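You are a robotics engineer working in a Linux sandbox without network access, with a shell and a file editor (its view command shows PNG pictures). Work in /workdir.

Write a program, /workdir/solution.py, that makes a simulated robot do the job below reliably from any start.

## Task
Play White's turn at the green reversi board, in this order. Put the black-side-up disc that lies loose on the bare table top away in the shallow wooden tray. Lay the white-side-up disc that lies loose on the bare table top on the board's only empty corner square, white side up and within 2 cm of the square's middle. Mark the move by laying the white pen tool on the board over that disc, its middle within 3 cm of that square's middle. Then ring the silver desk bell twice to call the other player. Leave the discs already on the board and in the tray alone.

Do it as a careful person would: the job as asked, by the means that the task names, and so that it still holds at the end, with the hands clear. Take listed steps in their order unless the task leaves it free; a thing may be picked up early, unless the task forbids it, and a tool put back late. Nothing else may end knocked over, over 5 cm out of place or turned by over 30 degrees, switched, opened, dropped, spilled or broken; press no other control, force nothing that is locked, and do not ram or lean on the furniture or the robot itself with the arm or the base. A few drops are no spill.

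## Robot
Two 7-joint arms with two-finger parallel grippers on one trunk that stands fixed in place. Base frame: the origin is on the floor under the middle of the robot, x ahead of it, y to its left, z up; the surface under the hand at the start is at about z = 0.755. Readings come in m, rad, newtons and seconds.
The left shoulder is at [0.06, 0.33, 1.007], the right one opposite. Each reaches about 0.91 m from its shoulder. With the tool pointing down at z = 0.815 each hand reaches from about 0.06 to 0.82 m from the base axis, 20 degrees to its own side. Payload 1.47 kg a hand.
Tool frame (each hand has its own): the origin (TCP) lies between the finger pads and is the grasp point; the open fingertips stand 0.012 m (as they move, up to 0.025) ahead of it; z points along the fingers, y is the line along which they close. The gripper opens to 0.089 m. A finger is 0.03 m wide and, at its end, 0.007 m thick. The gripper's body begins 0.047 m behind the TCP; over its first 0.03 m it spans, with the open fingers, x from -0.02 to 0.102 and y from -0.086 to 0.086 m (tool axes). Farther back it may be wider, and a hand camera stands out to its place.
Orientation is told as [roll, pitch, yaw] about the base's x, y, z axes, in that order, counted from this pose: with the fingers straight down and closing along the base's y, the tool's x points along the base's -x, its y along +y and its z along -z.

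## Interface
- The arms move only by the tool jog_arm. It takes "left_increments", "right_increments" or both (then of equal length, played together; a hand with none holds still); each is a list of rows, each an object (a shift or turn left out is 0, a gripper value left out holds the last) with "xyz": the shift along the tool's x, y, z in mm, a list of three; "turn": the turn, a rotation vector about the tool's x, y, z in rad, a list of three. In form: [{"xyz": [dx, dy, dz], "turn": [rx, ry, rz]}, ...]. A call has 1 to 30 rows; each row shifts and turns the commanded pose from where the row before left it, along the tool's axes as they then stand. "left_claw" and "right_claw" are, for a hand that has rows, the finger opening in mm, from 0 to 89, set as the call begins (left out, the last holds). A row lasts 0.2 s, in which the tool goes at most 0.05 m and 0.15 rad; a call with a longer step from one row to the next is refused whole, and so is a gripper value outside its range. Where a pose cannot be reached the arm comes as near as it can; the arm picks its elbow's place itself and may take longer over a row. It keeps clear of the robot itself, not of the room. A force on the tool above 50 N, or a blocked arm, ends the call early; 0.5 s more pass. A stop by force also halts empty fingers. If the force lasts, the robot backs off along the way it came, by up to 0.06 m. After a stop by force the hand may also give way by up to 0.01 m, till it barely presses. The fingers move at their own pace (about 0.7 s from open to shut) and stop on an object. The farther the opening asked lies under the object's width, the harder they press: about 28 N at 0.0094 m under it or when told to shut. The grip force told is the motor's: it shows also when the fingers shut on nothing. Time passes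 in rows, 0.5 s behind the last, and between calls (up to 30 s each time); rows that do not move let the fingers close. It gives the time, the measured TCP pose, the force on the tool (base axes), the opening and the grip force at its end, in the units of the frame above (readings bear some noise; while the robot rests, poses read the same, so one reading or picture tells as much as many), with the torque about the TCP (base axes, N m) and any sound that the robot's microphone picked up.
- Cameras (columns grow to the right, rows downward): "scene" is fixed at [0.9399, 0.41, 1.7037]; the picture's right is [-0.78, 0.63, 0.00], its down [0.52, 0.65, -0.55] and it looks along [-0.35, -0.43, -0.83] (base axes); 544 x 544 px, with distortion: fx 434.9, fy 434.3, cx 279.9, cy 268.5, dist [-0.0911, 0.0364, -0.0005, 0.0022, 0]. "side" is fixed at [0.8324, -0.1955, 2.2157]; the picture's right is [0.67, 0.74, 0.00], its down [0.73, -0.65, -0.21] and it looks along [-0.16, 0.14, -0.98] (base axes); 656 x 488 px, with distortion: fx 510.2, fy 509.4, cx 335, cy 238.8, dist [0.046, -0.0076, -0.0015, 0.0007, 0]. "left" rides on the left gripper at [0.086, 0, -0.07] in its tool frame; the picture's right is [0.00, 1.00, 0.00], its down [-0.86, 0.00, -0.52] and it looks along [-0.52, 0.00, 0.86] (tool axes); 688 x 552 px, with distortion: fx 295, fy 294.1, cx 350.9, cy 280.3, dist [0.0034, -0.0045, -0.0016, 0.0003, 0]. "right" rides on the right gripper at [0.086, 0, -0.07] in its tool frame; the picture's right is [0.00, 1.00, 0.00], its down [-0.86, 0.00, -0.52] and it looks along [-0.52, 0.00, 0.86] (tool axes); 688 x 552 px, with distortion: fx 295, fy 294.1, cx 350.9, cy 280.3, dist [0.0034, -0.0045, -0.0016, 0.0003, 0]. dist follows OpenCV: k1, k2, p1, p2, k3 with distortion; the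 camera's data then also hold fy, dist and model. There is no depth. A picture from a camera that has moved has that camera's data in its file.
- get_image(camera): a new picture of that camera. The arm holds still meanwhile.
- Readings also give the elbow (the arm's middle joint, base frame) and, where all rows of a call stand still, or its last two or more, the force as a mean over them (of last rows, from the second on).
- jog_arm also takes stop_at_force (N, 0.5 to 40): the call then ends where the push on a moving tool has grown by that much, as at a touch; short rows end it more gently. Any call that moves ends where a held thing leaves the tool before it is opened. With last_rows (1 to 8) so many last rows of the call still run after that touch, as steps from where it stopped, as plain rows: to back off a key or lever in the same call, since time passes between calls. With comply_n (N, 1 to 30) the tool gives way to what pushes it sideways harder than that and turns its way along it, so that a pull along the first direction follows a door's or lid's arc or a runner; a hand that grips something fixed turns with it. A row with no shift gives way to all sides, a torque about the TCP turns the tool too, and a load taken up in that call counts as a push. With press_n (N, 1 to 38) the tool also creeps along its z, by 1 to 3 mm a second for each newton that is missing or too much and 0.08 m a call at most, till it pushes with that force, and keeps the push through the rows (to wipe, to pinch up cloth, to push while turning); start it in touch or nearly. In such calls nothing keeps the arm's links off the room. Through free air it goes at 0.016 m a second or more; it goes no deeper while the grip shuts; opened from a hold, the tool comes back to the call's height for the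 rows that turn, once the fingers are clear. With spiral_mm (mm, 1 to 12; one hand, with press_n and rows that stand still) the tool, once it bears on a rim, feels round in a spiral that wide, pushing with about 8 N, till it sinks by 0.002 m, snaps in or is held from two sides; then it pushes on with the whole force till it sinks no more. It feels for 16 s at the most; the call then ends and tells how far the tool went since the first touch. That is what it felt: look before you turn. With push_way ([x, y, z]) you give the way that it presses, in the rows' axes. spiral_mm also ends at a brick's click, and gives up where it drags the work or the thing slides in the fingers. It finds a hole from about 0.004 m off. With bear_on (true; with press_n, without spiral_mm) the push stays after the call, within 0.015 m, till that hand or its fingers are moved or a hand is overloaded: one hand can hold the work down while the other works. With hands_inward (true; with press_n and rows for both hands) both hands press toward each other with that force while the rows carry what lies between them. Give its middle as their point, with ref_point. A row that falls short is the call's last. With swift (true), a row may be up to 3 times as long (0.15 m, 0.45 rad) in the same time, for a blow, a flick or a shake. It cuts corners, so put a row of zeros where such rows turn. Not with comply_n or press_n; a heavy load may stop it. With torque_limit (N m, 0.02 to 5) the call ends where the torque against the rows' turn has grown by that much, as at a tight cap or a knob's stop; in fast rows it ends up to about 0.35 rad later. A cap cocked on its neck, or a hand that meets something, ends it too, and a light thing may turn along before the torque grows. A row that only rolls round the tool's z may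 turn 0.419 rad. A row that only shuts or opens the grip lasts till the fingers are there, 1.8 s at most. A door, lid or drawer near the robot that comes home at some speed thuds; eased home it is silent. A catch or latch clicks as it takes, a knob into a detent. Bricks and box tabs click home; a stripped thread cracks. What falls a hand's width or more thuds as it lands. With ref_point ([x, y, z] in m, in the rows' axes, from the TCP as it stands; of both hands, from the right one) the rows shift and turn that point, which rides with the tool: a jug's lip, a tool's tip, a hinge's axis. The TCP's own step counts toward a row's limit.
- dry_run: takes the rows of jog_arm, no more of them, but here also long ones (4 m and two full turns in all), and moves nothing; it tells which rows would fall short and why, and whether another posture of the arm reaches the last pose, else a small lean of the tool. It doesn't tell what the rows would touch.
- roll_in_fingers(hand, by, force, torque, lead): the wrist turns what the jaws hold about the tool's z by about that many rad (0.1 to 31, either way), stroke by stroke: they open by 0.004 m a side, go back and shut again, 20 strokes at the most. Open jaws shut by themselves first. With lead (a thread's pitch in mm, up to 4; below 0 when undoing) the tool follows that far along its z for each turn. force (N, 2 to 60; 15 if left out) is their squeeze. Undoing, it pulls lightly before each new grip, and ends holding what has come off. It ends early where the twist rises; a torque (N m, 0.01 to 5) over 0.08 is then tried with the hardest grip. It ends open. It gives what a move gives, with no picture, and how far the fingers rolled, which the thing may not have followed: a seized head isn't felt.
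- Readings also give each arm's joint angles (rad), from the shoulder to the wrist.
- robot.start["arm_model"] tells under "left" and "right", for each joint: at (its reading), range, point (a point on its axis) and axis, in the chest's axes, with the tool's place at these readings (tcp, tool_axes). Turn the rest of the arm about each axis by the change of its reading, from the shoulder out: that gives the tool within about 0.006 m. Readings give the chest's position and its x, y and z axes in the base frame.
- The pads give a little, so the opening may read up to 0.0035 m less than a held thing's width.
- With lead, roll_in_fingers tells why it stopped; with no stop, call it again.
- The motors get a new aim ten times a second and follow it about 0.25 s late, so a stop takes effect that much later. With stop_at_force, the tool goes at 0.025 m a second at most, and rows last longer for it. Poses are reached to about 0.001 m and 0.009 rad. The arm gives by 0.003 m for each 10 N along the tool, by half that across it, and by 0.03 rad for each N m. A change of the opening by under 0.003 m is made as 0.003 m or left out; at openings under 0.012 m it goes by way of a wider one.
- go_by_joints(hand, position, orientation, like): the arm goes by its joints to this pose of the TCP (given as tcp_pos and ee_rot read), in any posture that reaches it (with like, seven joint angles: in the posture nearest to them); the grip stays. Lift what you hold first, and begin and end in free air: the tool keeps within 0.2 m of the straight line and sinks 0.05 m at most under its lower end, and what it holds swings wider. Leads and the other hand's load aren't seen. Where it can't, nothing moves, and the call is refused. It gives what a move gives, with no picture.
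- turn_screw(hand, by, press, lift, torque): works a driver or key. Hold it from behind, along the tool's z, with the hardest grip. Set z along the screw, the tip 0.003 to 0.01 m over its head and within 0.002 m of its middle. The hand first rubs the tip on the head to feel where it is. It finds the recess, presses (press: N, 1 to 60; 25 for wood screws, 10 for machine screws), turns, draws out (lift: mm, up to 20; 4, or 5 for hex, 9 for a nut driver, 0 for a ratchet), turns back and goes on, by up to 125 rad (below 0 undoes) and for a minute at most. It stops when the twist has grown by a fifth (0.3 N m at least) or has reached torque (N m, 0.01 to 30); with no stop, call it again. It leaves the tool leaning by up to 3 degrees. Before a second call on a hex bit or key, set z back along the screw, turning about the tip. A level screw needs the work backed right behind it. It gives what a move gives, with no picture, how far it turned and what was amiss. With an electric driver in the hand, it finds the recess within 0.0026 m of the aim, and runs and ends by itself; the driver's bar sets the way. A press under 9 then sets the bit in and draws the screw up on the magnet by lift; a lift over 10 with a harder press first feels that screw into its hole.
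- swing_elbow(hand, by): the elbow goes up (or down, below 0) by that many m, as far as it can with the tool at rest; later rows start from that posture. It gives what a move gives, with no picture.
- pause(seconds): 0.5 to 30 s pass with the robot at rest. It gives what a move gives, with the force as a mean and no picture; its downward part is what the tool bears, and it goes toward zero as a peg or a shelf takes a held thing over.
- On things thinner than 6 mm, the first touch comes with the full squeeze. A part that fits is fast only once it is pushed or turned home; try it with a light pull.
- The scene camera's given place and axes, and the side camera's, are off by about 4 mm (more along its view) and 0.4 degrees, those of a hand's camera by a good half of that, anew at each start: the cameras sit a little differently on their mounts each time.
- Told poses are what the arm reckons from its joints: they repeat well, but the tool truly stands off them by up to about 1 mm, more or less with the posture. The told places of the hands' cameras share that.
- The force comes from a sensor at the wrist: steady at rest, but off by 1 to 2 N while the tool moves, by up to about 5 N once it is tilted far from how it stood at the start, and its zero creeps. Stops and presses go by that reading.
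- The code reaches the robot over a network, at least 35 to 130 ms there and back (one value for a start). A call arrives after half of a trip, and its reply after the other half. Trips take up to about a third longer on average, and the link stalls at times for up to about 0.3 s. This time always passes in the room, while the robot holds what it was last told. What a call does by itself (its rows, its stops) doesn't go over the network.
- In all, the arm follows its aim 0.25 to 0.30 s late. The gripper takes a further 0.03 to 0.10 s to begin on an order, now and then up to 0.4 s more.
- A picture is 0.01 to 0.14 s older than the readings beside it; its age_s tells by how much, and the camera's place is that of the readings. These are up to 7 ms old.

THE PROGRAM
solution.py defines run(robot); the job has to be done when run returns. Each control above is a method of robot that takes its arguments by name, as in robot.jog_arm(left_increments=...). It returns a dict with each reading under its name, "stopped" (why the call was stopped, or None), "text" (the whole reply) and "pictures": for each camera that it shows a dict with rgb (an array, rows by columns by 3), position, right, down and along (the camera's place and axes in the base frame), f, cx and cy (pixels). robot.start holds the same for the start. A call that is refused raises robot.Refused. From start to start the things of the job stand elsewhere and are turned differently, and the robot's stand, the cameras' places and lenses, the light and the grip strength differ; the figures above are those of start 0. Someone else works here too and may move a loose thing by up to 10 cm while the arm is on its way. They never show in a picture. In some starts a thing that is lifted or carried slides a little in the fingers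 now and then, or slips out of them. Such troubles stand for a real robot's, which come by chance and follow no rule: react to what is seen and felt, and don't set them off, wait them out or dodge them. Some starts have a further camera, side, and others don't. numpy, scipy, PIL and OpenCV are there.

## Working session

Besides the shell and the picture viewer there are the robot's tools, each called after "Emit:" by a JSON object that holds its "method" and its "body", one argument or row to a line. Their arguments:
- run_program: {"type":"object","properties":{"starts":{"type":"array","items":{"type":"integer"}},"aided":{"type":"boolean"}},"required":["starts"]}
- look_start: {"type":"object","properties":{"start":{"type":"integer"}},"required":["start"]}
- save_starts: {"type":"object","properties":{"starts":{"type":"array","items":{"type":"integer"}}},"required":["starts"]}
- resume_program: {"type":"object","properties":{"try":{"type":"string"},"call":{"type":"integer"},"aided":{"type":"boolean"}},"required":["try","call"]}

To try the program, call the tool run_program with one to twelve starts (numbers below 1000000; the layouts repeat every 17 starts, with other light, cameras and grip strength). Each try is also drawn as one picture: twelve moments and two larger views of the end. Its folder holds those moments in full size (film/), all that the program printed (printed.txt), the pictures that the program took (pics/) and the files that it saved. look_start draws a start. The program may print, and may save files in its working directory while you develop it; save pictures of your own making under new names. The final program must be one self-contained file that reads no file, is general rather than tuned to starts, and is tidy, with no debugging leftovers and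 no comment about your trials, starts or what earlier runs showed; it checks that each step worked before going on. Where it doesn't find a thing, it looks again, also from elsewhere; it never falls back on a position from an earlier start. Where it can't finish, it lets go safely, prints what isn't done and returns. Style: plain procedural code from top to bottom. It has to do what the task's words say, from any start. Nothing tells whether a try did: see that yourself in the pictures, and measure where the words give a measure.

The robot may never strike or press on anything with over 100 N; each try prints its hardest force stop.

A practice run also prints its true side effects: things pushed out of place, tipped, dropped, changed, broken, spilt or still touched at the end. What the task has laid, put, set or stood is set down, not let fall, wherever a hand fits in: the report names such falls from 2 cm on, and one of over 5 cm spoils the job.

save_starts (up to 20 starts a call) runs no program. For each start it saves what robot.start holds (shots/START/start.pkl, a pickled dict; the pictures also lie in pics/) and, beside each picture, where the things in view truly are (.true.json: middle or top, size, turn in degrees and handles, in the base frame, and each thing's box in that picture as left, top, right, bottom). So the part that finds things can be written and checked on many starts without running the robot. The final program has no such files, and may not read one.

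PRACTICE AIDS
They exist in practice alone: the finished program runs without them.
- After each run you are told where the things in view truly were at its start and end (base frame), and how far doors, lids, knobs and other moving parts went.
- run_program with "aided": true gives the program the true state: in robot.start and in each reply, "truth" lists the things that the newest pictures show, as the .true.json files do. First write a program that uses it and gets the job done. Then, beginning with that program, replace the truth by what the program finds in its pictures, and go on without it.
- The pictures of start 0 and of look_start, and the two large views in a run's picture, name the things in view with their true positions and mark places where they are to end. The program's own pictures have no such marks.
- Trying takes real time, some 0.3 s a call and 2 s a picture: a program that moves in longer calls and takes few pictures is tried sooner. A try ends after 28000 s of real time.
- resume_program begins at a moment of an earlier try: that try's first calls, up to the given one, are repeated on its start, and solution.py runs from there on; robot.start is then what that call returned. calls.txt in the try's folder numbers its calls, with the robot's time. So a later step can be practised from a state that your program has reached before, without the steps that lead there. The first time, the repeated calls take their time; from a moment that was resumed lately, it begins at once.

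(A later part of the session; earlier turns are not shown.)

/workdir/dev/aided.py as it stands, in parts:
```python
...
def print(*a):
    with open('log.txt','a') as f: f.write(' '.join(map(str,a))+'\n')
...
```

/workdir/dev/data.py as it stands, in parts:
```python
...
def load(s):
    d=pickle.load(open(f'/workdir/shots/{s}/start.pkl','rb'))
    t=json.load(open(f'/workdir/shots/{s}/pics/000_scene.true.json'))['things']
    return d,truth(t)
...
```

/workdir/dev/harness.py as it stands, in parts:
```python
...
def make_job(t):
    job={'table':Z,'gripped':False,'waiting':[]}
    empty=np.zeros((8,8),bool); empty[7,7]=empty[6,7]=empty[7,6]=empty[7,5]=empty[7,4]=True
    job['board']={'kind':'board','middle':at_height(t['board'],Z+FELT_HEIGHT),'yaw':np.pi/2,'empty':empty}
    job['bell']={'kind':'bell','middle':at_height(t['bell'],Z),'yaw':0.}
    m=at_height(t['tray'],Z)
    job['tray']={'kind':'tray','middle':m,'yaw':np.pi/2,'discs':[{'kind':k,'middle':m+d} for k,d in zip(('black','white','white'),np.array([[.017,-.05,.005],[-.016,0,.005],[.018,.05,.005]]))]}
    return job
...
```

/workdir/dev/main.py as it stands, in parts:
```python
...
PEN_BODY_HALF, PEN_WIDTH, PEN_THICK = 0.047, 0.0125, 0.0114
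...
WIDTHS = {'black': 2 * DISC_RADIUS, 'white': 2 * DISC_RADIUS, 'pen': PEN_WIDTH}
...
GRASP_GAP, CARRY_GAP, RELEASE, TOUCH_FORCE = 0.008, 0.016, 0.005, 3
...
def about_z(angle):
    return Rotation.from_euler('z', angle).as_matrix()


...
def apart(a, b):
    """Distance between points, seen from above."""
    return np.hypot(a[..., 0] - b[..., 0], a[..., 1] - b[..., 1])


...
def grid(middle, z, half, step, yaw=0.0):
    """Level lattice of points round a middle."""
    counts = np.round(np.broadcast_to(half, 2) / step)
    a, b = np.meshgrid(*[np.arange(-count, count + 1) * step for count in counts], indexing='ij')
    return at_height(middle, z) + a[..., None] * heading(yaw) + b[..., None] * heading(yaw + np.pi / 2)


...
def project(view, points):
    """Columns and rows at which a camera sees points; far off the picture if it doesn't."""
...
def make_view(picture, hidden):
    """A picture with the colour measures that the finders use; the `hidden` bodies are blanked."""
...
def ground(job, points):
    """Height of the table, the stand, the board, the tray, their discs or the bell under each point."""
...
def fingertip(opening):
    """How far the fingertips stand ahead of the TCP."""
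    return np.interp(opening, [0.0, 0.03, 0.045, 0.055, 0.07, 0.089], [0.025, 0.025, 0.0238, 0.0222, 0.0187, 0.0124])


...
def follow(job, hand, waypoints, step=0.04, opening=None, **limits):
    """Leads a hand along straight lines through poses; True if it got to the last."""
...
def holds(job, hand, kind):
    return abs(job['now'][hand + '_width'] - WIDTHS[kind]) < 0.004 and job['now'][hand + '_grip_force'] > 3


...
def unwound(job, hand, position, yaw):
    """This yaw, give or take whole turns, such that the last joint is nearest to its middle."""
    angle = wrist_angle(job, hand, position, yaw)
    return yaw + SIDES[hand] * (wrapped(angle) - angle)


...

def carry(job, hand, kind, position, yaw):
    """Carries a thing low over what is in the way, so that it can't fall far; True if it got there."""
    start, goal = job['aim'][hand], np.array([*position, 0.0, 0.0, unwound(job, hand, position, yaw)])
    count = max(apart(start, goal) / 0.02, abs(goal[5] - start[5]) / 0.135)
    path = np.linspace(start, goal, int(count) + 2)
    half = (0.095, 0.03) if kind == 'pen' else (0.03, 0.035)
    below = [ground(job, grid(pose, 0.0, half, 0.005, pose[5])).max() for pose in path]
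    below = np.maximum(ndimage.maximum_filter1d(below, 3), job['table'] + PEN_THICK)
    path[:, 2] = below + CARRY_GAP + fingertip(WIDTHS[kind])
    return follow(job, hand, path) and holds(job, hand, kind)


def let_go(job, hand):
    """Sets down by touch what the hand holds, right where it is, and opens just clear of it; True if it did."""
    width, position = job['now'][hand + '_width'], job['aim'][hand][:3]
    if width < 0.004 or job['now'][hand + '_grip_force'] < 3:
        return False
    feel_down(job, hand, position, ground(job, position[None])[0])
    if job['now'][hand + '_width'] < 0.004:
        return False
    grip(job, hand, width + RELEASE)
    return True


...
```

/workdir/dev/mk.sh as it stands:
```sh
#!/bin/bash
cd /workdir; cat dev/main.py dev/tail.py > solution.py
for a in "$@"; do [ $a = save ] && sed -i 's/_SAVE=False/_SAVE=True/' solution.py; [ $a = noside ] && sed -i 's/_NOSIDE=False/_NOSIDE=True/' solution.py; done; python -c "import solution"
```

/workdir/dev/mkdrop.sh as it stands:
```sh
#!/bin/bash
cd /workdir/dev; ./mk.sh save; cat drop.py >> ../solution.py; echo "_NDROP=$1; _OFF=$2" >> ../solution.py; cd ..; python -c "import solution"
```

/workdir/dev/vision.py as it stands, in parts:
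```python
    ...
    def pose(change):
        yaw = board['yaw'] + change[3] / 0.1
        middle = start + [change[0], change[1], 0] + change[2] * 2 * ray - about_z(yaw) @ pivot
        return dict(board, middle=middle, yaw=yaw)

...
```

View /workdir/v.png

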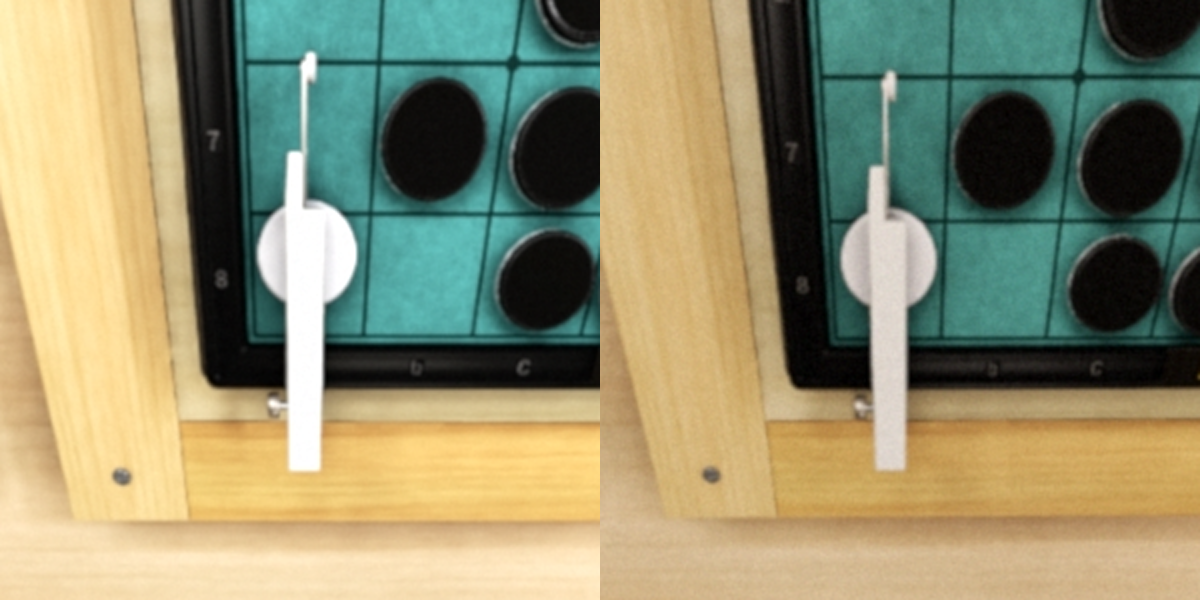

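Emit:
{"method": "run_program", "body": {
  "starts": [136,137,138,139,140,141,142,143],
  "aided": true
}}

```text
start 136: the program ran to its end; ended at 233 s after 186 calls; force stops 0; side effects: pen tool was let fall 2 cm into its place; picture: runs/024_start136/film.png
truly, at the start (base frame, m): reversi disc middle [0.369, 0.165, 0.728], turned 121.0 degrees; disc tray top [0.545, 0.2, 0.729], turned -90.0 degrees; reversi disc middle [0.416, 0.051, 0.728], turned 38.0 degrees; board square a eight top [0.603, -0.053, 0.778], turned -90.0 degrees; pen tool middle [0.353, -0.011, 0.73], turned -90.0 degrees; reversi board middle [0.75, -0.2, 0.769], turned -90.0 degrees; bell plunger middle [0.74, 0.17, 0.783], slid to -0.0 (shut 0.0, open 0.005); reversi disc middle [0.529, 0.2, 0.733], turned -40.0 degrees; disc tray middle [0.545, 0.2, 0.733], turned -90.0 degrees; reversi disc middle [0.563, 0.25, 0.733], turned -90.0 degrees; reversi disc middle [0.602, -0.139, 0.781], turned 78.0 degrees; reversi disc middle [0.562, 0.15, 0.733], turned 10.0 degrees; reversi disc middle [0.601, -0.178, 0.781], turned -171.0 degrees; reversi disc middle [0.645, -0.093, 0.781], turned 179.0 degrees; reversi disc middle [0.643, -0.136, 0.781], turned -70.0 degrees; reversi disc middle [0.604, -0.22, 0.781], turned -60.0 degrees
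truly, at the end (base frame, m): reversi disc middle [0.569, 0.202, 0.733], turned 122.0 degrees; disc tray top [0.545, 0.2, 0.729], turned -90.0 degrees; reversi disc middle [0.61, -0.053, 0.781], turned 38.0 degrees; board square a eight top [0.603, -0.053, 0.778], turned -90.0 degrees; pen tool middle [0.597, -0.048, 0.79], turned 2.0 degrees; reversi board middle [0.75, -0.2, 0.769], turned -90.0 degrees; bell plunger middle [0.74, 0.17, 0.783], slid to -0.0 (shut 0.0, open 0.005); hand gel cap middle [0.508, -0.58, 0.805], turned -70.0 degrees; hand gel bottle middle [0.508, -0.58, 0.764], turned -70.0 degrees; tablet middle [0.608, -0.606, 0.801], turned -118.0 degrees; tablet stand middle [0.609, -0.607, 0.775], turned -118.0 degrees; reversi disc middle [0.605, -0.349, 0.781], turned 88.0 degrees; black clock key middle [0.352, -0.846, 0.779], slid to -0.0 (shut 0.0, open 0.004); reversi disc middle [0.604, -0.304, 0.781], turned 51.0 degrees; reversi disc middle [0.646, -0.349, 0.781], turned -77.0 degrees; reversi disc middle [0.601, -0.263, 0.781], turned -23.0 degrees
truly, parts that move: bell plunger slides from 0 (shut) to 5 (open) mm: -0 at the start, -0 to 4.9 on the way, -0 at the end; zero key slides from 0 (shut) to 2 (open) mm: -0 at the start, -0 to -0 on the way, -0 at the end; count key slides from 0 (shut) to 3 (open) mm: -0 at the start, -0 to -0 on the way, -0 at the end; black clock key slides from 0 (shut) to 4 (open) mm: -0 at the start, -0 to -0 on the way, -0 at the end
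White's turn is played.

start 137: the program ran to its end; ended at 206 s after 144 calls; force stops 0; side effects: none; picture: runs/024_start137/film.png
truly, at the start (base frame, m): reversi disc middle [0.371, 0.164, 0.728], turned 162.0 degrees; disc tray top [0.545, 0.2, 0.729], turned -90.0 degrees; reversi disc middle [0.395, 0.056, 0.728], turned 80.0 degrees; board square a eight top [0.603, -0.053, 0.778], turned -90.0 degrees; pen tool middle [0.333, -0.013, 0.73], turned -90.0 degrees; reversi board middle [0.75, -0.2, 0.769], turned -90.0 degrees; bell plunger middle [0.74, 0.17, 0.783], slid to -0.0 (shut 0.0, open 0.005); reversi disc middle [0.563, 0.25, 0.733], turned -90.0 degrees; reversi disc middle [0.529, 0.2, 0.733], turned -40.0 degrees; disc tray middle [0.545, 0.2, 0.733], turned -90.0 degrees; reversi disc middle [0.602, -0.139, 0.781], turned 78.0 degrees; reversi disc middle [0.601, -0.178, 0.781], turned -171.0 degrees; reversi disc middle [0.604, -0.22, 0.781], turned -60.0 degrees; reversi disc middle [0.562, 0.15, 0.733], turned 10.0 degrees; reversi disc middle [0.643, -0.136, 0.781], turned -70.0 degrees; reversi disc middle [0.601, -0.263, 0.781], turned -23.0 degrees
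truly, at the end (base frame, m): reversi disc middle [0.568, 0.198, 0.733], turned 162.0 degrees; disc tray top [0.545, 0.2, 0.729], turned -90.0 degrees; reversi disc middle [0.608, -0.052, 0.781], turned 80.0 degrees; board square a eight top [0.603, -0.053, 0.778], turned -90.0 degrees; pen tool middle [0.601, -0.05, 0.79], turned 0.0 degrees; reversi board middle [0.75, -0.2, 0.769], turned -90.0 degrees; bell plunger middle [0.741, 0.17, 0.783], slid to -0.0 (shut 0.0, open 0.005); hand gel cap middle [0.508, -0.58, 0.805], turned -70.0 degrees; hand gel bottle middle [0.508, -0.58, 0.764], turned -70.0 degrees; tablet middle [0.608, -0.606, 0.801], turned -118.0 degrees; tablet stand middle [0.609, -0.607, 0.775], turned -118.0 degrees; reversi disc middle [0.605, -0.349, 0.781], turned 88.0 degrees; black clock key middle [0.352, -0.846, 0.779], slid to -0.0 (shut 0.0, open 0.004); reversi disc middle [0.604, -0.304, 0.781], turned 51.0 degrees; reversi disc middle [0.646, -0.349, 0.781], turned -77.0 degrees; reversi disc middle [0.601, -0.263, 0.781], turned -23.0 degrees
truly, parts that move: bell plunger slides from 0 (shut) to 5 (open) mm: -0 at the start, -0 to 4.8 on the way, -0 at the end; black clock key slides from 0 (shut) to 4 (open) mm: -0 at the start, -0 to -0 on the way, -0 at the end; zero key slides from 0 (shut) to 2 (open) mm: -0 at the start, -0 to -0 on the way, -0 at the end; count key slides from 0 (shut) to 3 (open) mm: -0 at the start, -0 to -0 on the way, -0 at the end
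White's turn is played.

start 138: the program ran to its end; ended at 196 s after 156 calls; force stops 0; side effects: none; picture: runs/024_start138/film.png
truly, at the start (base frame, m): reversi disc middle [0.349, 0.104, 0.728], turned -145.0 degrees; disc tray top [0.545, 0.2, 0.729], turned -90.0 degrees; reversi disc middle [0.39, 0.05, 0.728], turned -90.0 degrees; board square a eight top [0.603, -0.053, 0.778], turned -90.0 degrees; pen tool middle [0.315, -0.026, 0.73], turned -90.0 degrees; reversi board middle [0.75, -0.2, 0.769], turned -90.0 degrees; bell plunger middle [0.74, 0.17, 0.783], slid to -0.0 (shut 0.0, open 0.005); reversi disc middle [0.644, -0.18, 0.781], turned 41.0 degrees; reversi disc middle [0.645, -0.219, 0.781], turned 115.0 degrees; reversi disc middle [0.601, -0.178, 0.781], turned -171.0 degrees; reversi disc middle [0.643, -0.137, 0.781], turned -70.0 degrees; reversi disc middle [0.604, -0.221, 0.781], turned -60.0 degrees; reversi disc middle [0.691, -0.178, 0.781], turned -144.0 degrees; reversi disc middle [0.602, -0.139, 0.781], turned 78.0 degrees; reversi disc middle [0.687, -0.222, 0.781], turned -33.0 degrees; reversi disc middle [0.687, -0.136, 0.781], turned 142.0 degrees
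truly, at the end (base frame, m): reversi disc middle [0.567, 0.2, 0.733], turned -154.0 degrees; disc tray top [0.545, 0.2, 0.729], turned -90.0 degrees; reversi disc middle [0.608, -0.052, 0.781], turned -90.0 degrees; board square a eight top [0.603, -0.053, 0.778], turned -90.0 degrees; pen tool middle [0.598, -0.049, 0.79], turned 0.0 degrees; reversi board middle [0.75, -0.2, 0.769], turned -90.0 degrees; bell plunger middle [0.74, 0.17, 0.783], slid to -0.0 (shut 0.0, open 0.005); hand gel cap middle [0.508, -0.58, 0.805], turned -70.0 degrees; hand gel bottle middle [0.508, -0.58, 0.764], turned -70.0 degrees; tablet middle [0.608, -0.607, 0.801], turned -118.0 degrees; tablet stand middle [0.608, -0.607, 0.775], turned -118.0 degrees; reversi disc middle [0.605, -0.349, 0.781], turned 88.0 degrees; black clock key middle [0.352, -0.846, 0.779], slid to -0.0 (shut 0.0, open 0.004); reversi disc middle [0.603, -0.304, 0.781], turned 51.0 degrees; reversi disc middle [0.646, -0.35, 0.781], turned -77.0 degrees; reversi disc middle [0.601, -0.263, 0.781], turned -23.0 degrees
truly, parts that move: bell plunger slides from 0 (shut) to 5 (open) mm: -0 at the start, -0 to 4.8 on the way, -0 at the end; black clock key slides from 0 (shut) to 4 (open) mm: -0 at the start, -0 to -0 on the way, -0 at the end; zero key slides from 0 (shut) to 2 (open) mm: -0 at the start, -0 to -0 on the way, -0 at the end; count key slides from 0 (shut) to 3 (open) mm: -0 at the start, -0 to -0 on the way, -0 at the end
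White's turn is played.

start 139: the program ran to its end; ended at 200 s after 152 calls; force stops 0; side effects: none; picture: runs/024_start139/film.png
truly, at the start (base frame, m): reversi disc middle [0.312, 0.094, 0.728], turned 158.0 degrees; disc tray top [0.545, 0.15, 0.729], turned -90.0 degrees; reversi disc middle [0.39, 0.0, 0.728], turned -90.0 degrees; board square a eight top [0.603, -0.103, 0.778], turned -90.0 degrees; pen tool middle [0.294, -0.071, 0.73], turned -90.0 degrees; reversi board middle [0.75, -0.25, 0.769], turned -90.0 degrees; bell plunger middle [0.74, 0.12, 0.783], slid to -0.0 (shut 0.0, open 0.005); reversi disc middle [0.602, -0.189, 0.781], turned 78.0 degrees; reversi disc middle [0.601, -0.228, 0.781], turned -171.0 degrees; reversi disc middle [0.645, -0.143, 0.781], turned 179.0 degrees; reversi disc middle [0.604, -0.271, 0.781], turned -60.0 degrees; reversi disc middle [0.643, -0.187, 0.781], turned -70.0 degrees; reversi disc middle [0.644, -0.23, 0.781], turned 41.0 degrees; reversi disc middle [0.601, -0.313, 0.781], turned -23.0 degrees; reversi disc middle [0.645, -0.269, 0.781], turned 115.0 degrees; reversi disc middle [0.687, -0.186, 0.781], turned 142.0 degrees
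truly, at the end (base frame, m): reversi disc middle [0.567, 0.149, 0.733], turned 158.0 degrees; disc tray top [0.545, 0.15, 0.729], turned -90.0 degrees; reversi disc middle [0.608, -0.104, 0.781], turned -90.0 degrees; board square a eight top [0.603, -0.103, 0.778], turned -90.0 degrees; pen tool middle [0.597, -0.099, 0.79], turned 3.0 degrees; reversi board middle [0.75, -0.25, 0.769], turned -90.0 degrees; bell plunger middle [0.741, 0.119, 0.783], slid to -0.0 (shut 0.0, open 0.005); hand gel cap middle [0.508, -0.63, 0.805], turned -70.0 degrees; hand gel bottle middle [0.508, -0.63, 0.764], turned -70.0 degrees; tablet middle [0.608, -0.657, 0.801], turned -118.0 degrees; reversi disc middle [0.605, -0.399, 0.781], turned 88.0 degrees; reversi disc middle [0.603, -0.354, 0.781], turned 51.0 degrees; tablet stand middle [0.608, -0.657, 0.775], turned -118.0 degrees; reversi disc middle [0.646, -0.4, 0.781], turned -77.0 degrees; reversi disc middle [0.601, -0.313, 0.781], turned -23.0 degrees; reversi disc middle [0.645, -0.357, 0.781], turned 14.0 degrees
truly, parts that move: bell plunger slides from 0 (shut) to 5 (open) mm: -0 at the start, -0 to 4.9 on the way, -0 at the end; zero key slides from 0 (shut) to 2 (open) mm: -0 at the start, -0 to -0 on the way, -0 at the end; count key slides from 0 (shut) to 3 (open) mm: -0 at the start, -0 to -0 on the way, -0 at the end
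White's turn is played.

start 140: the program ran to its end; ended at 502 s after 329 calls; force stops 0; side effects: pen tool tipped; picture: runs/024_start140/film.png
truly, at the start (base frame, m): reversi disc middle [0.371, 0.109, 0.728], turned -50.0 degrees; disc tray top [0.595, 0.15, 0.729], turned -90.0 degrees; reversi disc middle [0.464, 0.026, 0.728], turned 43.0 degrees; board square a eight top [0.653, -0.103, 0.778], turned -90.0 degrees; pen tool middle [0.344, -0.071, 0.73], turned -90.0 degrees; reversi board middle [0.8, -0.25, 0.769], turned -90.0 degrees; bell plunger middle [0.79, 0.12, 0.783], slid to -0.0 (shut 0.0, open 0.005); reversi disc middle [0.652, -0.189, 0.781], turned 78.0 degrees; reversi disc middle [0.651, -0.228, 0.781], turned -171.0 degrees; reversi disc middle [0.695, -0.143, 0.781], turned 179.0 degrees; reversi disc middle [0.693, -0.187, 0.781], turned -70.0 degrees; reversi disc middle [0.654, -0.271, 0.781], turned -60.0 degrees; reversi disc middle [0.579, 0.15, 0.733], turned -40.0 degrees; reversi disc middle [0.694, -0.23, 0.781], turned 41.0 degrees; disc tray middle [0.595, 0.15, 0.733], turned -90.0 degrees; reversi disc middle [0.651, -0.313, 0.781], turned -23.0 degrees
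truly, at the end (base frame, m): reversi disc middle [0.618, 0.152, 0.733], turned -51.0 degrees; disc tray top [0.595, 0.15, 0.729], turned -90.0 degrees; reversi disc middle [0.661, -0.104, 0.781], turned 43.0 degrees; board square a eight top [0.653, -0.103, 0.778], turned -90.0 degrees; pen tool middle [0.654, -0.104, 0.79], turned 0.0 degrees; reversi board middle [0.8, -0.25, 0.769], turned -90.0 degrees; bell plunger middle [0.791, 0.12, 0.783], slid to -0.0 (shut 0.0, open 0.005); hand gel cap middle [0.558, -0.63, 0.805], turned -70.0 degrees; hand gel bottle middle [0.558, -0.63, 0.764], turned -70.0 degrees; tablet middle [0.658, -0.657, 0.801], turned -118.0 degrees; reversi disc middle [0.655, -0.399, 0.781], turned 88.0 degrees; reversi disc middle [0.653, -0.354, 0.781], turned 51.0 degrees; tablet stand middle [0.658, -0.657, 0.775], turned -118.0 degrees; reversi disc middle [0.651, -0.313, 0.781], turned -23.0 degrees; reversi disc middle [0.696, -0.4, 0.781], turned -77.0 degrees; black clock key middle [0.402, -0.896, 0.779], slid to -0.0 (shut 0.0, open 0.004)
truly, parts that move: bell plunger slides from 0 (shut) to 5 (open) mm: -0 at the start, -0 to 4.9 on the way, -0 at the end; black clock key slides from 0 (shut) to 4 (open) mm: -0 at the start, -0 to -0 on the way, -0 at the end; zero key slides from 0 (shut) to 2 (open) mm: -0 at the start, -0 to -0 on the way, -0 at the end; count key slides from 0 (shut) to 3 (open) mm: -0 at the start, -0 to -0 on the way, -0 at the end
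White's turn is played.

start 141: the program ran to its end; ended at 199 s after 150 calls; force stops 0; side effects: none; picture: runs/024_start141/film.png
truly, at the start (base frame, m): reversi disc middle [0.448, 0.172, 0.728], turned -108.0 degrees; disc tray top [0.595, 0.2, 0.729], turned -90.0 degrees; reversi disc middle [0.443, 0.027, 0.728], turned -19.0 degrees; board square a eight top [0.653, -0.053, 0.778], turned -90.0 degrees; pen tool middle [0.372, -0.011, 0.73], turned -90.0 degrees; reversi board middle [0.8, -0.2, 0.769], turned -90.0 degrees; bell plunger middle [0.79, 0.17, 0.783], slid to -0.0 (shut 0.0, open 0.005); reversi disc middle [0.652, -0.139, 0.781], turned 78.0 degrees; reversi disc middle [0.651, -0.178, 0.781], turned -171.0 degrees; reversi disc middle [0.654, -0.221, 0.781], turned -60.0 degrees; reversi disc middle [0.651, -0.263, 0.781], turned -23.0 degrees; reversi disc middle [0.693, -0.137, 0.781], turned -70.0 degrees; reversi disc middle [0.694, -0.18, 0.781], turned 41.0 degrees; reversi disc middle [0.695, -0.093, 0.781], turned 179.0 degrees; reversi disc middle [0.695, -0.219, 0.781], turned 115.0 degrees; reversi disc middle [0.653, -0.304, 0.781], turned 51.0 degrees
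truly, at the end (base frame, m): reversi disc middle [0.617, 0.201, 0.733], turned -109.0 degrees; disc tray top [0.595, 0.2, 0.729], turned -90.0 degrees; reversi disc middle [0.66, -0.052, 0.781], turned -19.0 degrees; board square a eight top [0.653, -0.053, 0.778], turned -90.0 degrees; pen tool middle [0.651, -0.048, 0.79], turned 1.0 degrees; reversi board middle [0.8, -0.2, 0.769], turned -90.0 degrees; bell plunger middle [0.791, 0.17, 0.783], slid to -0.0 (shut 0.0, open 0.005); hand gel cap middle [0.558, -0.58, 0.805], turned -70.0 degrees; hand gel bottle middle [0.558, -0.58, 0.764], turned -70.0 degrees; tablet middle [0.658, -0.607, 0.801], turned -118.0 degrees; black clock key middle [0.402, -0.846, 0.779], slid to -0.0 (shut 0.0, open 0.004); tablet stand middle [0.658, -0.607, 0.775], turned -118.0 degrees; reversi disc middle [0.655, -0.349, 0.781], turned 88.0 degrees; clock pause key middle [0.411, -0.887, 0.778], slid to -0.0 (shut 0.0, open 0.002); clock power switch middle [0.385, -0.895, 0.781], slid to 0.0 (shut 0.0, open 0.018); reversi disc middle [0.653, -0.304, 0.781], turned 51.0 degrees
truly, parts that move: bell plunger slides from 0 (shut) to 5 (open) mm: -0 at the start, -0 to 4.8 on the way, -0 at the end; black clock key slides from 0 (shut) to 4 (open) mm: -0 at the start, -0 to -0 on the way, -0 at the end; clock pause key slides from 0 (shut) to 2 (open) mm: -0 at the start, -0 to -0 on the way, -0 at the end; clock power switch slides from 0 (shut) to 18 (open) mm: 0 at the start, 0 to 0 on the way, 0 at the end; zero key slides from 0 (shut) to 2 (open) mm: -0 at the start, -0 to -0 on the way, -0 at the end; count key slides from 0 (shut) to 3 (open) mm: -0 at the start, -0 to -0 on the way, -0 at the end
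White's turn is played.

start 142: the program ran to its end; ended at 206 s after 160 calls; force stops 0; side effects: none; picture: runs/024_start142/film.png
truly, at the start (base frame, m): reversi disc middle [0.377, 0.124, 0.728], turned 132.0 degrees; disc tray top [0.595, 0.15, 0.729], turned -90.0 degrees; reversi disc middle [0.44, 0.0, 0.728], turned -90.0 degrees; board square a eight top [0.653, -0.103, 0.778], turned -90.0 degrees; pen tool middle [0.323, -0.063, 0.73], turned -90.0 degrees; reversi board middle [0.8, -0.25, 0.769], turned -90.0 degrees; bell plunger middle [0.79, 0.12, 0.783], slid to -0.0 (shut 0.0, open 0.005); reversi disc middle [0.651, -0.228, 0.781], turned -171.0 degrees; reversi disc middle [0.654, -0.271, 0.781], turned -60.0 degrees; reversi disc middle [0.652, -0.189, 0.781], turned 78.0 degrees; reversi disc middle [0.651, -0.313, 0.781], turned -23.0 degrees; reversi disc middle [0.694, -0.23, 0.781], turned 41.0 degrees; reversi disc middle [0.695, -0.269, 0.781], turned 115.0 degrees; reversi disc middle [0.693, -0.187, 0.781], turned -70.0 degrees; reversi disc middle [0.653, -0.354, 0.781], turned 51.0 degrees; reversi disc middle [0.697, -0.311, 0.781], turned -134.0 degrees
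truly, at the end (base frame, m): reversi disc middle [0.618, 0.148, 0.733], turned 131.0 degrees; disc tray top [0.595, 0.15, 0.729], turned -90.0 degrees; reversi disc middle [0.66, -0.104, 0.781], turned -89.0 degrees; board square a eight top [0.653, -0.103, 0.778], turned -90.0 degrees; pen tool middle [0.648, -0.1, 0.79], turned 3.0 degrees; reversi board middle [0.8, -0.25, 0.769], turned -90.0 degrees; bell plunger middle [0.791, 0.119, 0.783], slid to -0.0 (shut 0.0, open 0.005); hand gel cap middle [0.558, -0.63, 0.805], turned -70.0 degrees; hand gel bottle middle [0.558, -0.63, 0.764], turned -70.0 degrees; tablet middle [0.658, -0.657, 0.801], turned -118.0 degrees; reversi disc middle [0.655, -0.399, 0.781], turned 88.0 degrees; reversi disc middle [0.653, -0.354, 0.781], turned 51.0 degrees; tablet stand middle [0.658, -0.657, 0.775], turned -118.0 degrees; reversi disc middle [0.651, -0.313, 0.781], turned -23.0 degrees; reversi disc middle [0.696, -0.4, 0.781], turned -77.0 degrees; reversi disc middle [0.695, -0.357, 0.781], turned 14.0 degrees
truly, parts that move: bell plunger slides from 0 (shut) to 5 (open) mm: -0 at the start, -0 to 4.8 on the way, -0 at the end; zero key slides from 0 (shut) to 2 (open) mm: -0 at the start, -0 to -0 on the way, -0 at the end; count key slides from 0 (shut) to 3 (open) mm: -0 at the start, -0 to -0 on the way, -0 at the end
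White's turn is played.

start 143: the program ran to its end; ended at 379 s after 270 calls; force stops 0; side effects: pen tool tipped; picture: runs/024_start143/film.png
truly, at the start (base frame, m): reversi disc middle [0.39, 0.11, 0.728], turned -90.0 degrees; disc tray top [0.545, 0.15, 0.729], turned -90.0 degrees; reversi disc middle [0.425, 0.032, 0.728], turned -82.0 degrees; board square a eight top [0.603, -0.103, 0.778], turned -90.0 degrees; pen tool middle [0.353, -0.051, 0.73], turned -90.0 degrees; reversi board middle [0.75, -0.25, 0.769], turned -90.0 degrees; bell plunger middle [0.74, 0.12, 0.783], slid to -0.0 (shut 0.0, open 0.005); reversi disc middle [0.602, -0.189, 0.781], turned 78.0 degrees; reversi disc middle [0.601, -0.228, 0.781], turned -171.0 degrees; reversi disc middle [0.645, -0.143, 0.781], turned 179.0 degrees; reversi disc middle [0.643, -0.186, 0.781], turned -70.0 degrees; reversi disc middle [0.604, -0.27, 0.781], turned -60.0 degrees; reversi disc middle [0.563, 0.2, 0.733], turned -90.0 degrees; reversi disc middle [0.529, 0.15, 0.733], turned -40.0 degrees; reversi disc middle [0.644, -0.23, 0.781], turned 41.0 degrees; disc tray middle [0.545, 0.15, 0.733], turned -90.0 degrees
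truly, at the end (base frame, m): reversi disc middle [0.566, 0.15, 0.733], turned -86.0 degrees; disc tray top [0.545, 0.15, 0.729], turned -90.0 degrees; reversi disc middle [0.611, -0.103, 0.781], turned -82.0 degrees; board square a eight top [0.603, -0.103, 0.778], turned -90.0 degrees; pen tool middle [0.601, -0.103, 0.79], turned 0.0 degrees; reversi board middle [0.75, -0.25, 0.769], turned -90.0 degrees; bell plunger middle [0.74, 0.12, 0.783], slid to -0.0 (shut 0.0, open 0.005); hand gel cap middle [0.508, -0.63, 0.805], turned -70.0 degrees; hand gel bottle middle [0.508, -0.63, 0.764], turned -70.0 degrees; tablet middle [0.608, -0.656, 0.801], turned -118.0 degrees; reversi disc middle [0.605, -0.399, 0.781], turned 88.0 degrees; reversi disc middle [0.604, -0.354, 0.781], turned 51.0 degrees; tablet stand middle [0.609, -0.657, 0.775], turned -118.0 degrees; reversi disc middle [0.646, -0.399, 0.781], turned -77.0 degrees; reversi disc middle [0.601, -0.313, 0.781], turned -23.0 degrees; reversi disc middle [0.645, -0.357, 0.781], turned 14.0 degrees
truly, parts that move: bell plunger slides from 0 (shut) to 5 (open) mm: -0 at the start, -0 to 4.8 on the way, -0 at the end; zero key slides from 0 (shut) to 2 (open) mm: -0 at the start, -0 to -0 on the way, -0 at the end; count key slides from 0 (shut) to 3 (open) mm: -0 at the start, -0 to -0 on the way, -0 at the end; tablet volume minus key slides from 0 (shut) to 1 (open) mm: -0 at the start, -0 to -0 on the way, -0 at the end; tablet volume plus key slides from 0 (shut) to 1 (open) mm: -0 at the start, -0 to -0 on the way, -0 at the end; tablet power key slides from 0 (shut) to 1 (open) mm: -0 at the start, -0 to -0 on the way, -0 at the end
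White's turn is played.
```

```bash
cd /workdir; python dev/sm.py 024; grep -H DROP runs/024*/log.txt
```

```text
024_start136 232.5 black[24, 2] white[7, 0] pen[-6, 5] q7 2.628 clicks 2 sup [0.66, 1, 1, 0.92, 0.73]
      133.0  left the tool; the commanded pose is now the; 133.0 carry pen; 147.4  left the tool; the commanded pose is now the; 147.4 carry pen; 168.7 carry pen; 171.3 tilt pen 23; 171.3 observe pen; 172.8 observe pen; 174.5 observe pen; 181.4 still_there pen; 181.4 pick_up pen
024_start137 205.5 black[23, -2] white[6, 2] pen[-2, 3] q7 2.562 clicks 2 sup [0.64, 1, 1, 0.9, 0.67]
      141.6 carry pen; 144.2 tilt pen 14; 152.9 still_there pen; 152.9 pick_up pen
024_start138 196.1 black[22, 0] white[5, 1] pen[-5, 4] q7 2.684 clicks 2 sup [0.67, 1, 1, 0.94, 0.67]
      52.1 still_there black; 52.1 pick_up black; 144.7 carry pen
024_start139 200.2 black[22, -1] white[5, 0] pen[-6, 4] q7 2.834 clicks 2 sup [0.7, 1, 1, 0.94, 0.79]
      136.2 carry pen; 138.9 tilt pen 19; 148.1 still_there pen; 148.1 pick_up pen
024_start140 502.1 black[23, 2] white[8, -1] pen[1, -1] q7 2.716 clicks 2 sup [1, 1, 1, 0.85, 1]
      140.7 g left the tool; the commanded pose is now th; 140.7 carry pen; 161.2 carry pen; 163.3 tilt pen 94; 165.6 observe pen; 167.7 observe pen; 170.7 observe pen; 172.2 observe pen; 174.3 observe pen; 183.5 observe pen; 185.3 observe pen; 187.9 observe pen; 213.8 observe pen; 216.0 observe pen; 217.1 observe pen; 233.5 observe pen; 236.2 observe pen; 238.5 observe pen; 263.6 observe pen; 266.3 observe pen; 268.1 observe pen; 293.9 measure_board board; 293.9 is_over_disc pen; 295.7 observe pen; 296.7 observe pen; 299.4 observe pen; 300.7 observe pen; 302.5 observe pen; 310.7 observe pen; 311.8 observe pen; 314.5 observe pen; 344.3 observe pen; 346.7 observe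 pen; 347.9 observe pen; 364.2 obser
024_start141 198.7 black[22, 1] white[7, 1] pen[-2, 5] q7 2.112 clicks 2 sup [1, 1, 1, 0.9, 0.83]
      7.8 measure_board board; 140.3 carry pen; 142.9 tilt pen 21; 147.6 still_there pen; 147.6 pick_up pen; 151.4 is_over_disc pen
024_start142 206.2 black[23, -2] white[7, -1] pen[-5, 3] q7 2.875 clicks 2 sup [1, 1, 1, 0.85, 0.85]
      144.6 carry pen; 147.4 tilt pen 17; 157.0 still_there pen; 157.0 pick_up pen
024_start143 378.7 black[21, 0] white[8, 1] pen[-2, 0] q7 2.581 clicks 2 sup [0.7, 1, 1, 0.98, 0.62]
      53.6 still_there black; 53.6 pick_up black; 133.4 observe pen; 136.7 observe pen; 159.3 g left the tool; the commanded pose is now th; 159.3 carry pen; 181.5 carry pen; 183.8 tilt pen 90; 188.2 observe pen; 190.4 observe pen; 194.8 observe pen; 196.4 observe pen; 198.3 observe pen; 207.6 observe pen; 211.1 observe pen; 212.6 observe pen; 239.4 measure_board board; 239.4 is_over_disc pen; 245.2 still_there pen; 245.2 pick_up pen; 250.7 observe pen; 255.3 is_over_disc pen; 277.8 tilt pen 90; 277.8 observe pen; 279.4 observe pen; 282.9 observe pen; 284.4 observe pen; 293.3 observe pen; 295.4 observe pen; 297.1 observe pen; 324.9 observe pen; 329.0 observe pen; 332.5 observe pen
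runs/024_start136/log.txt: 164.9 DROP pen off 0.055 height 0.076
runs/024_start137/log.txt: 137.7 DROP pen off 0.0049 height 0.076
runs/024_start138/log.txt: 141.1 DROP pen off 0.0239 height 0.076
runs/024_start139/log.txt: 132.1 DROP pen off -0.0201 height 0.076
runs/024_start140/log.txt: 157.6 DROP pen off -0.002 height 0.076
runs/024_start141/log.txt: 136.7 DROP pen off 0.0801 height 0.076
runs/024_start142/log.txt: 141.0 DROP pen off -0.0418 height 0.061
runs/024_start143/log.txt: 177.5 DROP pen off 0.0059 height 0.076
```

```bash
cd /workdir; for s in 136 140 143; do grep -B4 -A6 "held thing left" runs/024_start$s/log.txt | grep -v " pic " | cut -c1-200; echo; done; python - <<'E'
import glob,re,collections
tot=collections.Counter(); sl=collections.Counter(); runs=0; withslip=[]
for f in sorted(glob.glob('runs/*/log.txt')):
    L=open(f).read().split('\n'); kind=None; n=[]
    for l in L:
        m=re.search(r'pick_up \. \w+ <(\w+).*-> True',l)
        if m: kind=m[1]; tot[kind]+=1
        if 'left the tool' in l: sl[kind]+=1; n.append(kind)
    runs+=1
    if n: withslip.append((f.split('/')[1],n))
print(runs,tot,sl); print(withslip)
E
```

```text
 129.1    jog right 1 [0.3506, 0.0003, 0.7509] [0.004, -0.002, 1.573] w 0.0288 g 0.0 q7 2.616  
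 130.1    jog right 1 [0.3506, 0.0004, 0.7509] [0.004, -0.004, 1.573] w 0.0128 g 27.7 q7 2.616  
 130.8    jog right 1 [0.3504, 0.0001, 0.7624] [0.004, -0.002, 1.573] w 0.0123 g 27.8 q7 2.594  
 130.8 pick_up . right <pen [0.3507, 0.009, 0.7244] yaw=4.713 s=1.00> 7.8547 0.0000 True -> True
 133.0    jog right 13 [0.3666, -0.0328, 0.7771] [-0.003, 0.0, 2.531] w 0.0 g 23.0 q7 1.571  stopped in row 9 (right hand): the held thing left the tool; the commanded pose is now the
 133.0 carry . right pen [0.378, -0.0535, 0.7816] 3.1452 -> False
 134.6    jog right 5 [0.3662, -0.0324, 0.9449] [-0.005, 0.0, 2.527] w 0.0 g 22.4 q7 1.306  
 135.9    jog right 1 [0.3456, -0.0182, 0.9456] [0.002, 0.002, 2.534] w 0.0889 g 0.0 q7 1.351  
 135.9       TRUTH pen [0.373, -0.029, 0.73] yaw -51.0 tilt 0
 135.9 observe . . <pen [0.3666, -0.0328, 0.7771] yaw=0.000 s=0.00> -> <pen [0.3588, -0.0156, 0.7249] yaw=5.391 s=1.00>
--
 144.1    jog right 1 [0.3636, -0.0226, 0.7507] [-0.002, 0.0, 2.253] w 0.0288 g 0.0 q7 1.95  
 145.3    jog right 1 [0.3636, -0.0226, 0.7507] [-0.002, 0.0, 2.253] w 0.0128 g 27.4 q7 1.95  
 146.1    jog right 1 [0.3633, -0.0232, 0.7624] [-0.002, -0.002, 2.252] w 0.0128 g 27.5 q7 1.92  
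 146.1 pick_up . right <pen [0.3589, -0.0158, 0.7249] yaw=5.391 s=1.00> 8.5352 0.0000 True -> True
 147.4    jog right 8 [0.3705, -0.0374, 0.7769] [0.002, -0.002, 2.67] w 0.0 g 22.6 q7 1.447  stopped in row 5 (right hand): the held thing left the tool; the commanded pose is now the
 147.4 carry . right pen [0.378, -0.0535, 0.7816] 3.1452 -> False
 149.0    jog right 5 [0.3697, -0.037, 0.9458] [-0.002, 0.0, 2.667] w 0.0 g 23.1 q7 1.136  
 150.4    jog right 1 [0.347, -0.0259, 0.9447] [-0.002, 0.0, 2.67] w 0.0889 g 0.1 q7 1.166  
 150.4       TRUTH pen [0.378, -0.032, 0.73] yaw -42.0 tilt 0
 150.4 observe . . <pen [0.3705, -0.0374, 0.7769] yaw=0.000 s=0.00> -> <pen [0.3617, -0.0215, 0.7249] yaw=5.545 s=1.00>

 135.4    jog right 1 [0.3395, -0.0611, 0.7508] [-0.007, 0.0, 1.569] w 0.0288 g 0.0 q7 2.716  
 136.6    jog right 1 [0.3401, -0.0611, 0.751] [-0.007, 0.0, 1.569] w 0.0122 g 28.2 q7 2.714  
 137.4    jog right 1 [0.3416, -0.0609, 0.7634] [0.004, 0.003, 1.567] w 0.0122 g 27.9 q7 2.648  
 137.4 pick_up . right <pen [0.3408, -0.052, 0.725] yaw=4.711 s=1.00> 7.8522 0.0000 True -> True
 140.7    jog right 13 [0.4271, -0.1029, 0.777] [0.0, 0.004, 3.116] w 0.0 g 22.9 q7 1.073  stopped in row 13 (right hand): the held thing left the tool; the commanded pose is now th
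 140.7 carry . right pen [0.4285, -0.1035, 0.7731] 3.1417 -> False
 142.3    jog right 5 [0.4267, -0.1029, 0.9455] [-0.002, 0.005, 3.116] w 0.0 g 22.3 q7 0.89  
 143.7    jog right 1 [0.4011, -0.1028, 0.9456] [0.002, -0.003, 3.117] w 0.0889 g 0.1 q7 0.96  
 143.7       TRUTH pen [0.422, -0.094, 0.73] yaw -17.0 tilt 0
 143.7 observe . . <pen [0.4271, -0.1029, 0.777] yaw=0.000 s=0.00> -> <pen [0.4039, -0.0918, 0.725] yaw=5.978 s=1.00>

 154.2    jog right 1 [0.3496, -0.0399, 0.7504] [-0.002, -0.005, 1.567] w 0.0288 g 0.0 q7 2.573  
 155.3    jog right 1 [0.3497, -0.04, 0.7503] [-0.002, -0.003, 1.566] w 0.0123 g 27.6 q7 2.573  
 156.2    jog right 1 [0.3495, -0.0404, 0.7619] [-0.002, -0.005, 1.566] w 0.0123 g 28.0 q7 2.541  
 156.2 pick_up . right <pen [0.3504, -0.031, 0.7243] yaw=4.711 s=1.00> 7.8488 0.0000 True -> True
 159.3    jog right 13 [0.3783, -0.1025, 0.777] [0.0, -0.002, 3.135] w 0.0 g 23.1 q7 0.777  stopped in row 13 (right hand): the held thing left the tool; the commanded pose is now th
 159.3 carry . right pen [0.3788, -0.1026, 0.7781] 3.1394 -> False
 161.2    jog right 5 [0.3775, -0.1022, 0.9443] [-0.002, 0.0, 3.135] w 0.0 g 22.6 q7 0.461  
 162.6    jog right 1 [0.3524, -0.1026, 0.9442] [0.0, 0.0, 3.133] w 0.0888 g 0.1 q7 0.456  
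 162.6       TRUTH pen [0.386, -0.09, 0.73] yaw -16.0 tilt 0
 162.6 observe . . <pen [0.3783, -0.1025, 0.777] yaw=0.000 s=0.00> -> <pen [0.3673, -0.0881, 0.7245] yaw=6.004 s=1.00>

89 Counter({'black': 94, 'pen': 87, 'white': 80}) Counter({'pen': 7, 'white': 7, 'black': 5, None: 3})
[('007_start7', [None, None]), ('007_start8', [None]), ('012_start103', ['pen']), ('012_start108', ['black']), ('013_start107', ['pen']), ('015_start122', ['black']), ('017_start125', ['black']), ('017_start126', ['black']), ('018_start126', ['white', 'white']), ('019_start128', ['white', 'white', 'white']), ('019_start130', ['white']), ('021_start126', ['white', 'pen']), ('022_start139', ['black']), ('024_start136', ['pen', 'pen']), ('024_start140', ['pen']), ('024_start143', ['pen'])]
```

```bash
cd /workdir; python - <<'E'
import pickle,glob,cv2,numpy as np,re,sys
sys.path.insert(0,'dev')
from harness import *
from data import bodies
ims=[]
for s in ('024_start140','024_start143','022_start139'):
    L=open(f'runs/{s}/log.txt').read().split('DROP')[1]
    ns=[int(x) for x in re.findall(r' pic (\d+)',L)]
    last=[int(x) for x in re.findall(r' pic (\d+) right',L)][-1]
    row=[]
    for n in (ns[0],ns[1],last):
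        d=pickle.load(open(glob.glob(f'runs/{s}/p{n}_x*')[0],'rb')); p=[x for x in d['truth'] if x['name']=='pen tool']
        print(s,n,p)
        v=make_view(d['pic'],[])
        if p:
            pts=grid(p[0]['centre'],p[0]['centre'][2],(0.04,0.09),0.0004,np.radians(p[0]['yaw'])-np.pi/2)
            c,r=project(v,pts); row.append(cv2.remap(d['pic']['rgb'],c.astype('f'),r.astype('f'),cv2.INTER_CUBIC))
        else: row.append(np.zeros((201,451,3),'uint8'))
    ims.append(np.hstack(row))
cv2.imwrite('v.png',np.vstack(ims)[...,::-1])
E
```

```text
024_start140 45 [{'name': 'pen tool', 'centre': [0.503, -0.081, 0.748], 'size': [0.135, 0.02, 0.011], 'yaw': 13.0, 'tilt': 94, 'foot_top_z': [0.718, 0.778]}]
024_start140 46 [{'name': 'pen tool', 'centre': [0.503, -0.081, 0.748], 'size': [0.135, 0.02, 0.011], 'yaw': 13.0, 'tilt': 94, 'foot_top_z': [0.718, 0.778]}]
024_start140 134 [{'name': 'pen tool', 'centre': [0.654, -0.104, 0.79], 'size': [0.135, 0.02, 0.011], 'yaw': 0.0, 'tilt': 90, 'foot_top_z': [0.772, 0.807]}]
024_start143 54 [{'name': 'pen tool', 'centre': [0.439, -0.072, 0.731], 'size': [0.135, 0.02, 0.011], 'yaw': 76.0, 'tilt': 90, 'foot_top_z': [0.714, 0.748]}]
024_start143 55 [{'name': 'pen tool', 'centre': [0.439, -0.072, 0.731], 'size': [0.135, 0.02, 0.011], 'yaw': 76.0, 'tilt': 90, 'foot_top_z': [0.714, 0.748]}]
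024_start143 107 [{'name': 'pen tool', 'centre': [0.601, -0.103, 0.79], 'size': [0.135, 0.02, 0.011], 'yaw': 0.0, 'tilt': 90, 'foot_top_z': [0.772, 0.808]}]
022_start139 46 [{'name': 'pen tool', 'centre': [0.495, -0.089, 0.766], 'size': [0.135, 0.02, 0.011], 'yaw': -93.0, 'tilt': 90, 'foot_top_z': [0.756, 0.776]}]
022_start139 47 [{'name': 'pen tool', 'centre': [0.495, -0.089, 0.766], 'size': [0.135, 0.02, 0.011], 'yaw': -93.0, 'tilt': 90, 'foot_top_z': [0.756, 0.776]}]
022_start139 86 [{'name': 'pen tool', 'centre': [0.495, -0.089, 0.766], 'size': [0.135, 0.02, 0.011], 'yaw': -93.0, 'tilt': 90, 'foot_top_z': [0.756, 0.776]}]
```

View /workdir/v.png

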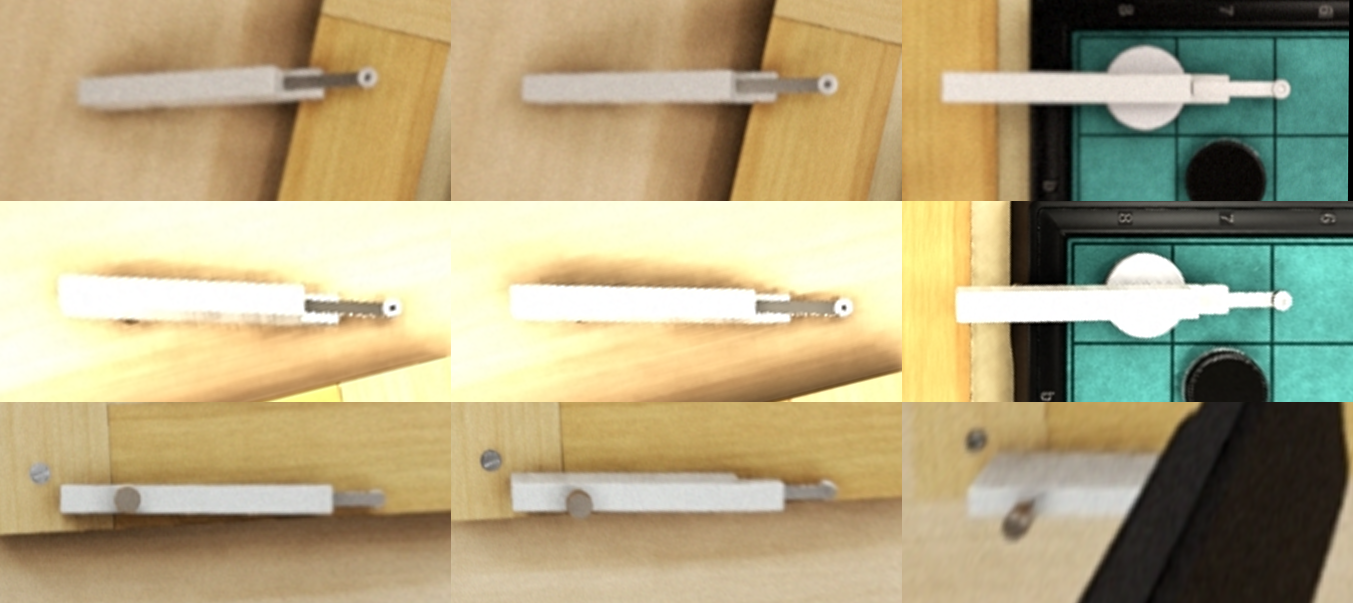

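```bash
cd /workdir/dev; cp main.py main_v6.py; python - <<'E'
s=open('main.py').read()
def rep(a,b):
    global s
    assert s.count(a)==1,(s.count(a),a); s=s.replace(a,b)
a=s.index("def carry("); b=s.index("def let_go(")
s=s[:a]+'''def carry(job, hand, kind, position, yaw):
    """Carries a thing low over what is in the way, so that it can't fall far; True if it got there.

    Discs clear the other loose things. The pen, if it starts over the bare table, is tilted to follow the steps.
    """
    start, goal = job['aim'][hand], np.array([*position, 0.0, 0.0, unwound(job, hand, position, yaw)])
    count = max(apart(start, goal) / 0.02, abs(goal[5] - start[5]) / 0.135)
    path = np.linspace(start, goal, int(count) + 2)
    half, lowest = ((0.085, 0.025), 0.0) if kind == 'pen' else ((0.03, 0.035), PEN_THICK)
    outline = grid([0, 0], 0.0, half, 0.005).reshape(-1, 3)
    below = np.array([ground(job, pose[:3] + outline @ about_z(pose[5]).T) for pose in path])
    pitches = np.linspace(-0.4, 0.4, 17) if kind == 'pen' and below[0].max() == job['table'] else np.zeros(1)
    below = np.maximum(ndimage.maximum_filter1d(below, 3, axis=0), job['table'] + lowest)
    heights = (below[:, None] + np.outer(np.tan(pitches), outline[:, 0])).max(2)
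    heights += CARRY_GAP + fingertip(WIDTHS[kind]) / np.cos(pitches)
    path[:, 2], path[:, 4] = heights.min(1), pitches[heights.argmin(1)]
    return follow(job, hand, path) and holds(job, hand, kind)


'''+s[b:]
open('main.py','w').write(s)
E
awk 'length>120' main.py; cat > t_hug.py <<'E'
from harness import *
t={'board':np.array([.75,-.25,.769]),'bell':np.array([.74,.12,.78]),'tray':np.array([.545,.15,.729])}
job=make_job(t); job['board']['empty'][7,7]=False
M.unwound=lambda j,h,p,y:y
def f(job,hand,path,**k):
    for p in path: print(np.round([p[0]-.486,p[2]-Z-.025,p[4]],3))
M.follow=f
for yaw in (np.pi,):
    job['aim']={'right':np.array([.378,-.103,Z+.04,0,0,yaw])}
    carry(job,'right','pen',np.array([.588,-.103,.78]),yaw)
E
python t_hug.py
```

```text
[-0.108  0.016  0.   ]
[-0.089  0.034  0.2  ]
[-0.07   0.036  0.2  ]
[-0.051  0.039  0.25 ]
[-0.032  0.049  0.35 ]
[-0.013  0.053  0.35 ]
[0.007 0.06  0.4  ]
[0.026 0.067 0.4  ]
[0.045 0.075 0.2  ]
[0.064 0.076 0.   ]
[0.083 0.076 0.   ]
[0.102 0.076 0.   ]
```

```bash
cd /workdir/dev; ./mkdrop.sh "{'black':0,'white':0,'pen':2}" "{'pen':(-0.05,0.06)}"
```

```text
(no output)
```

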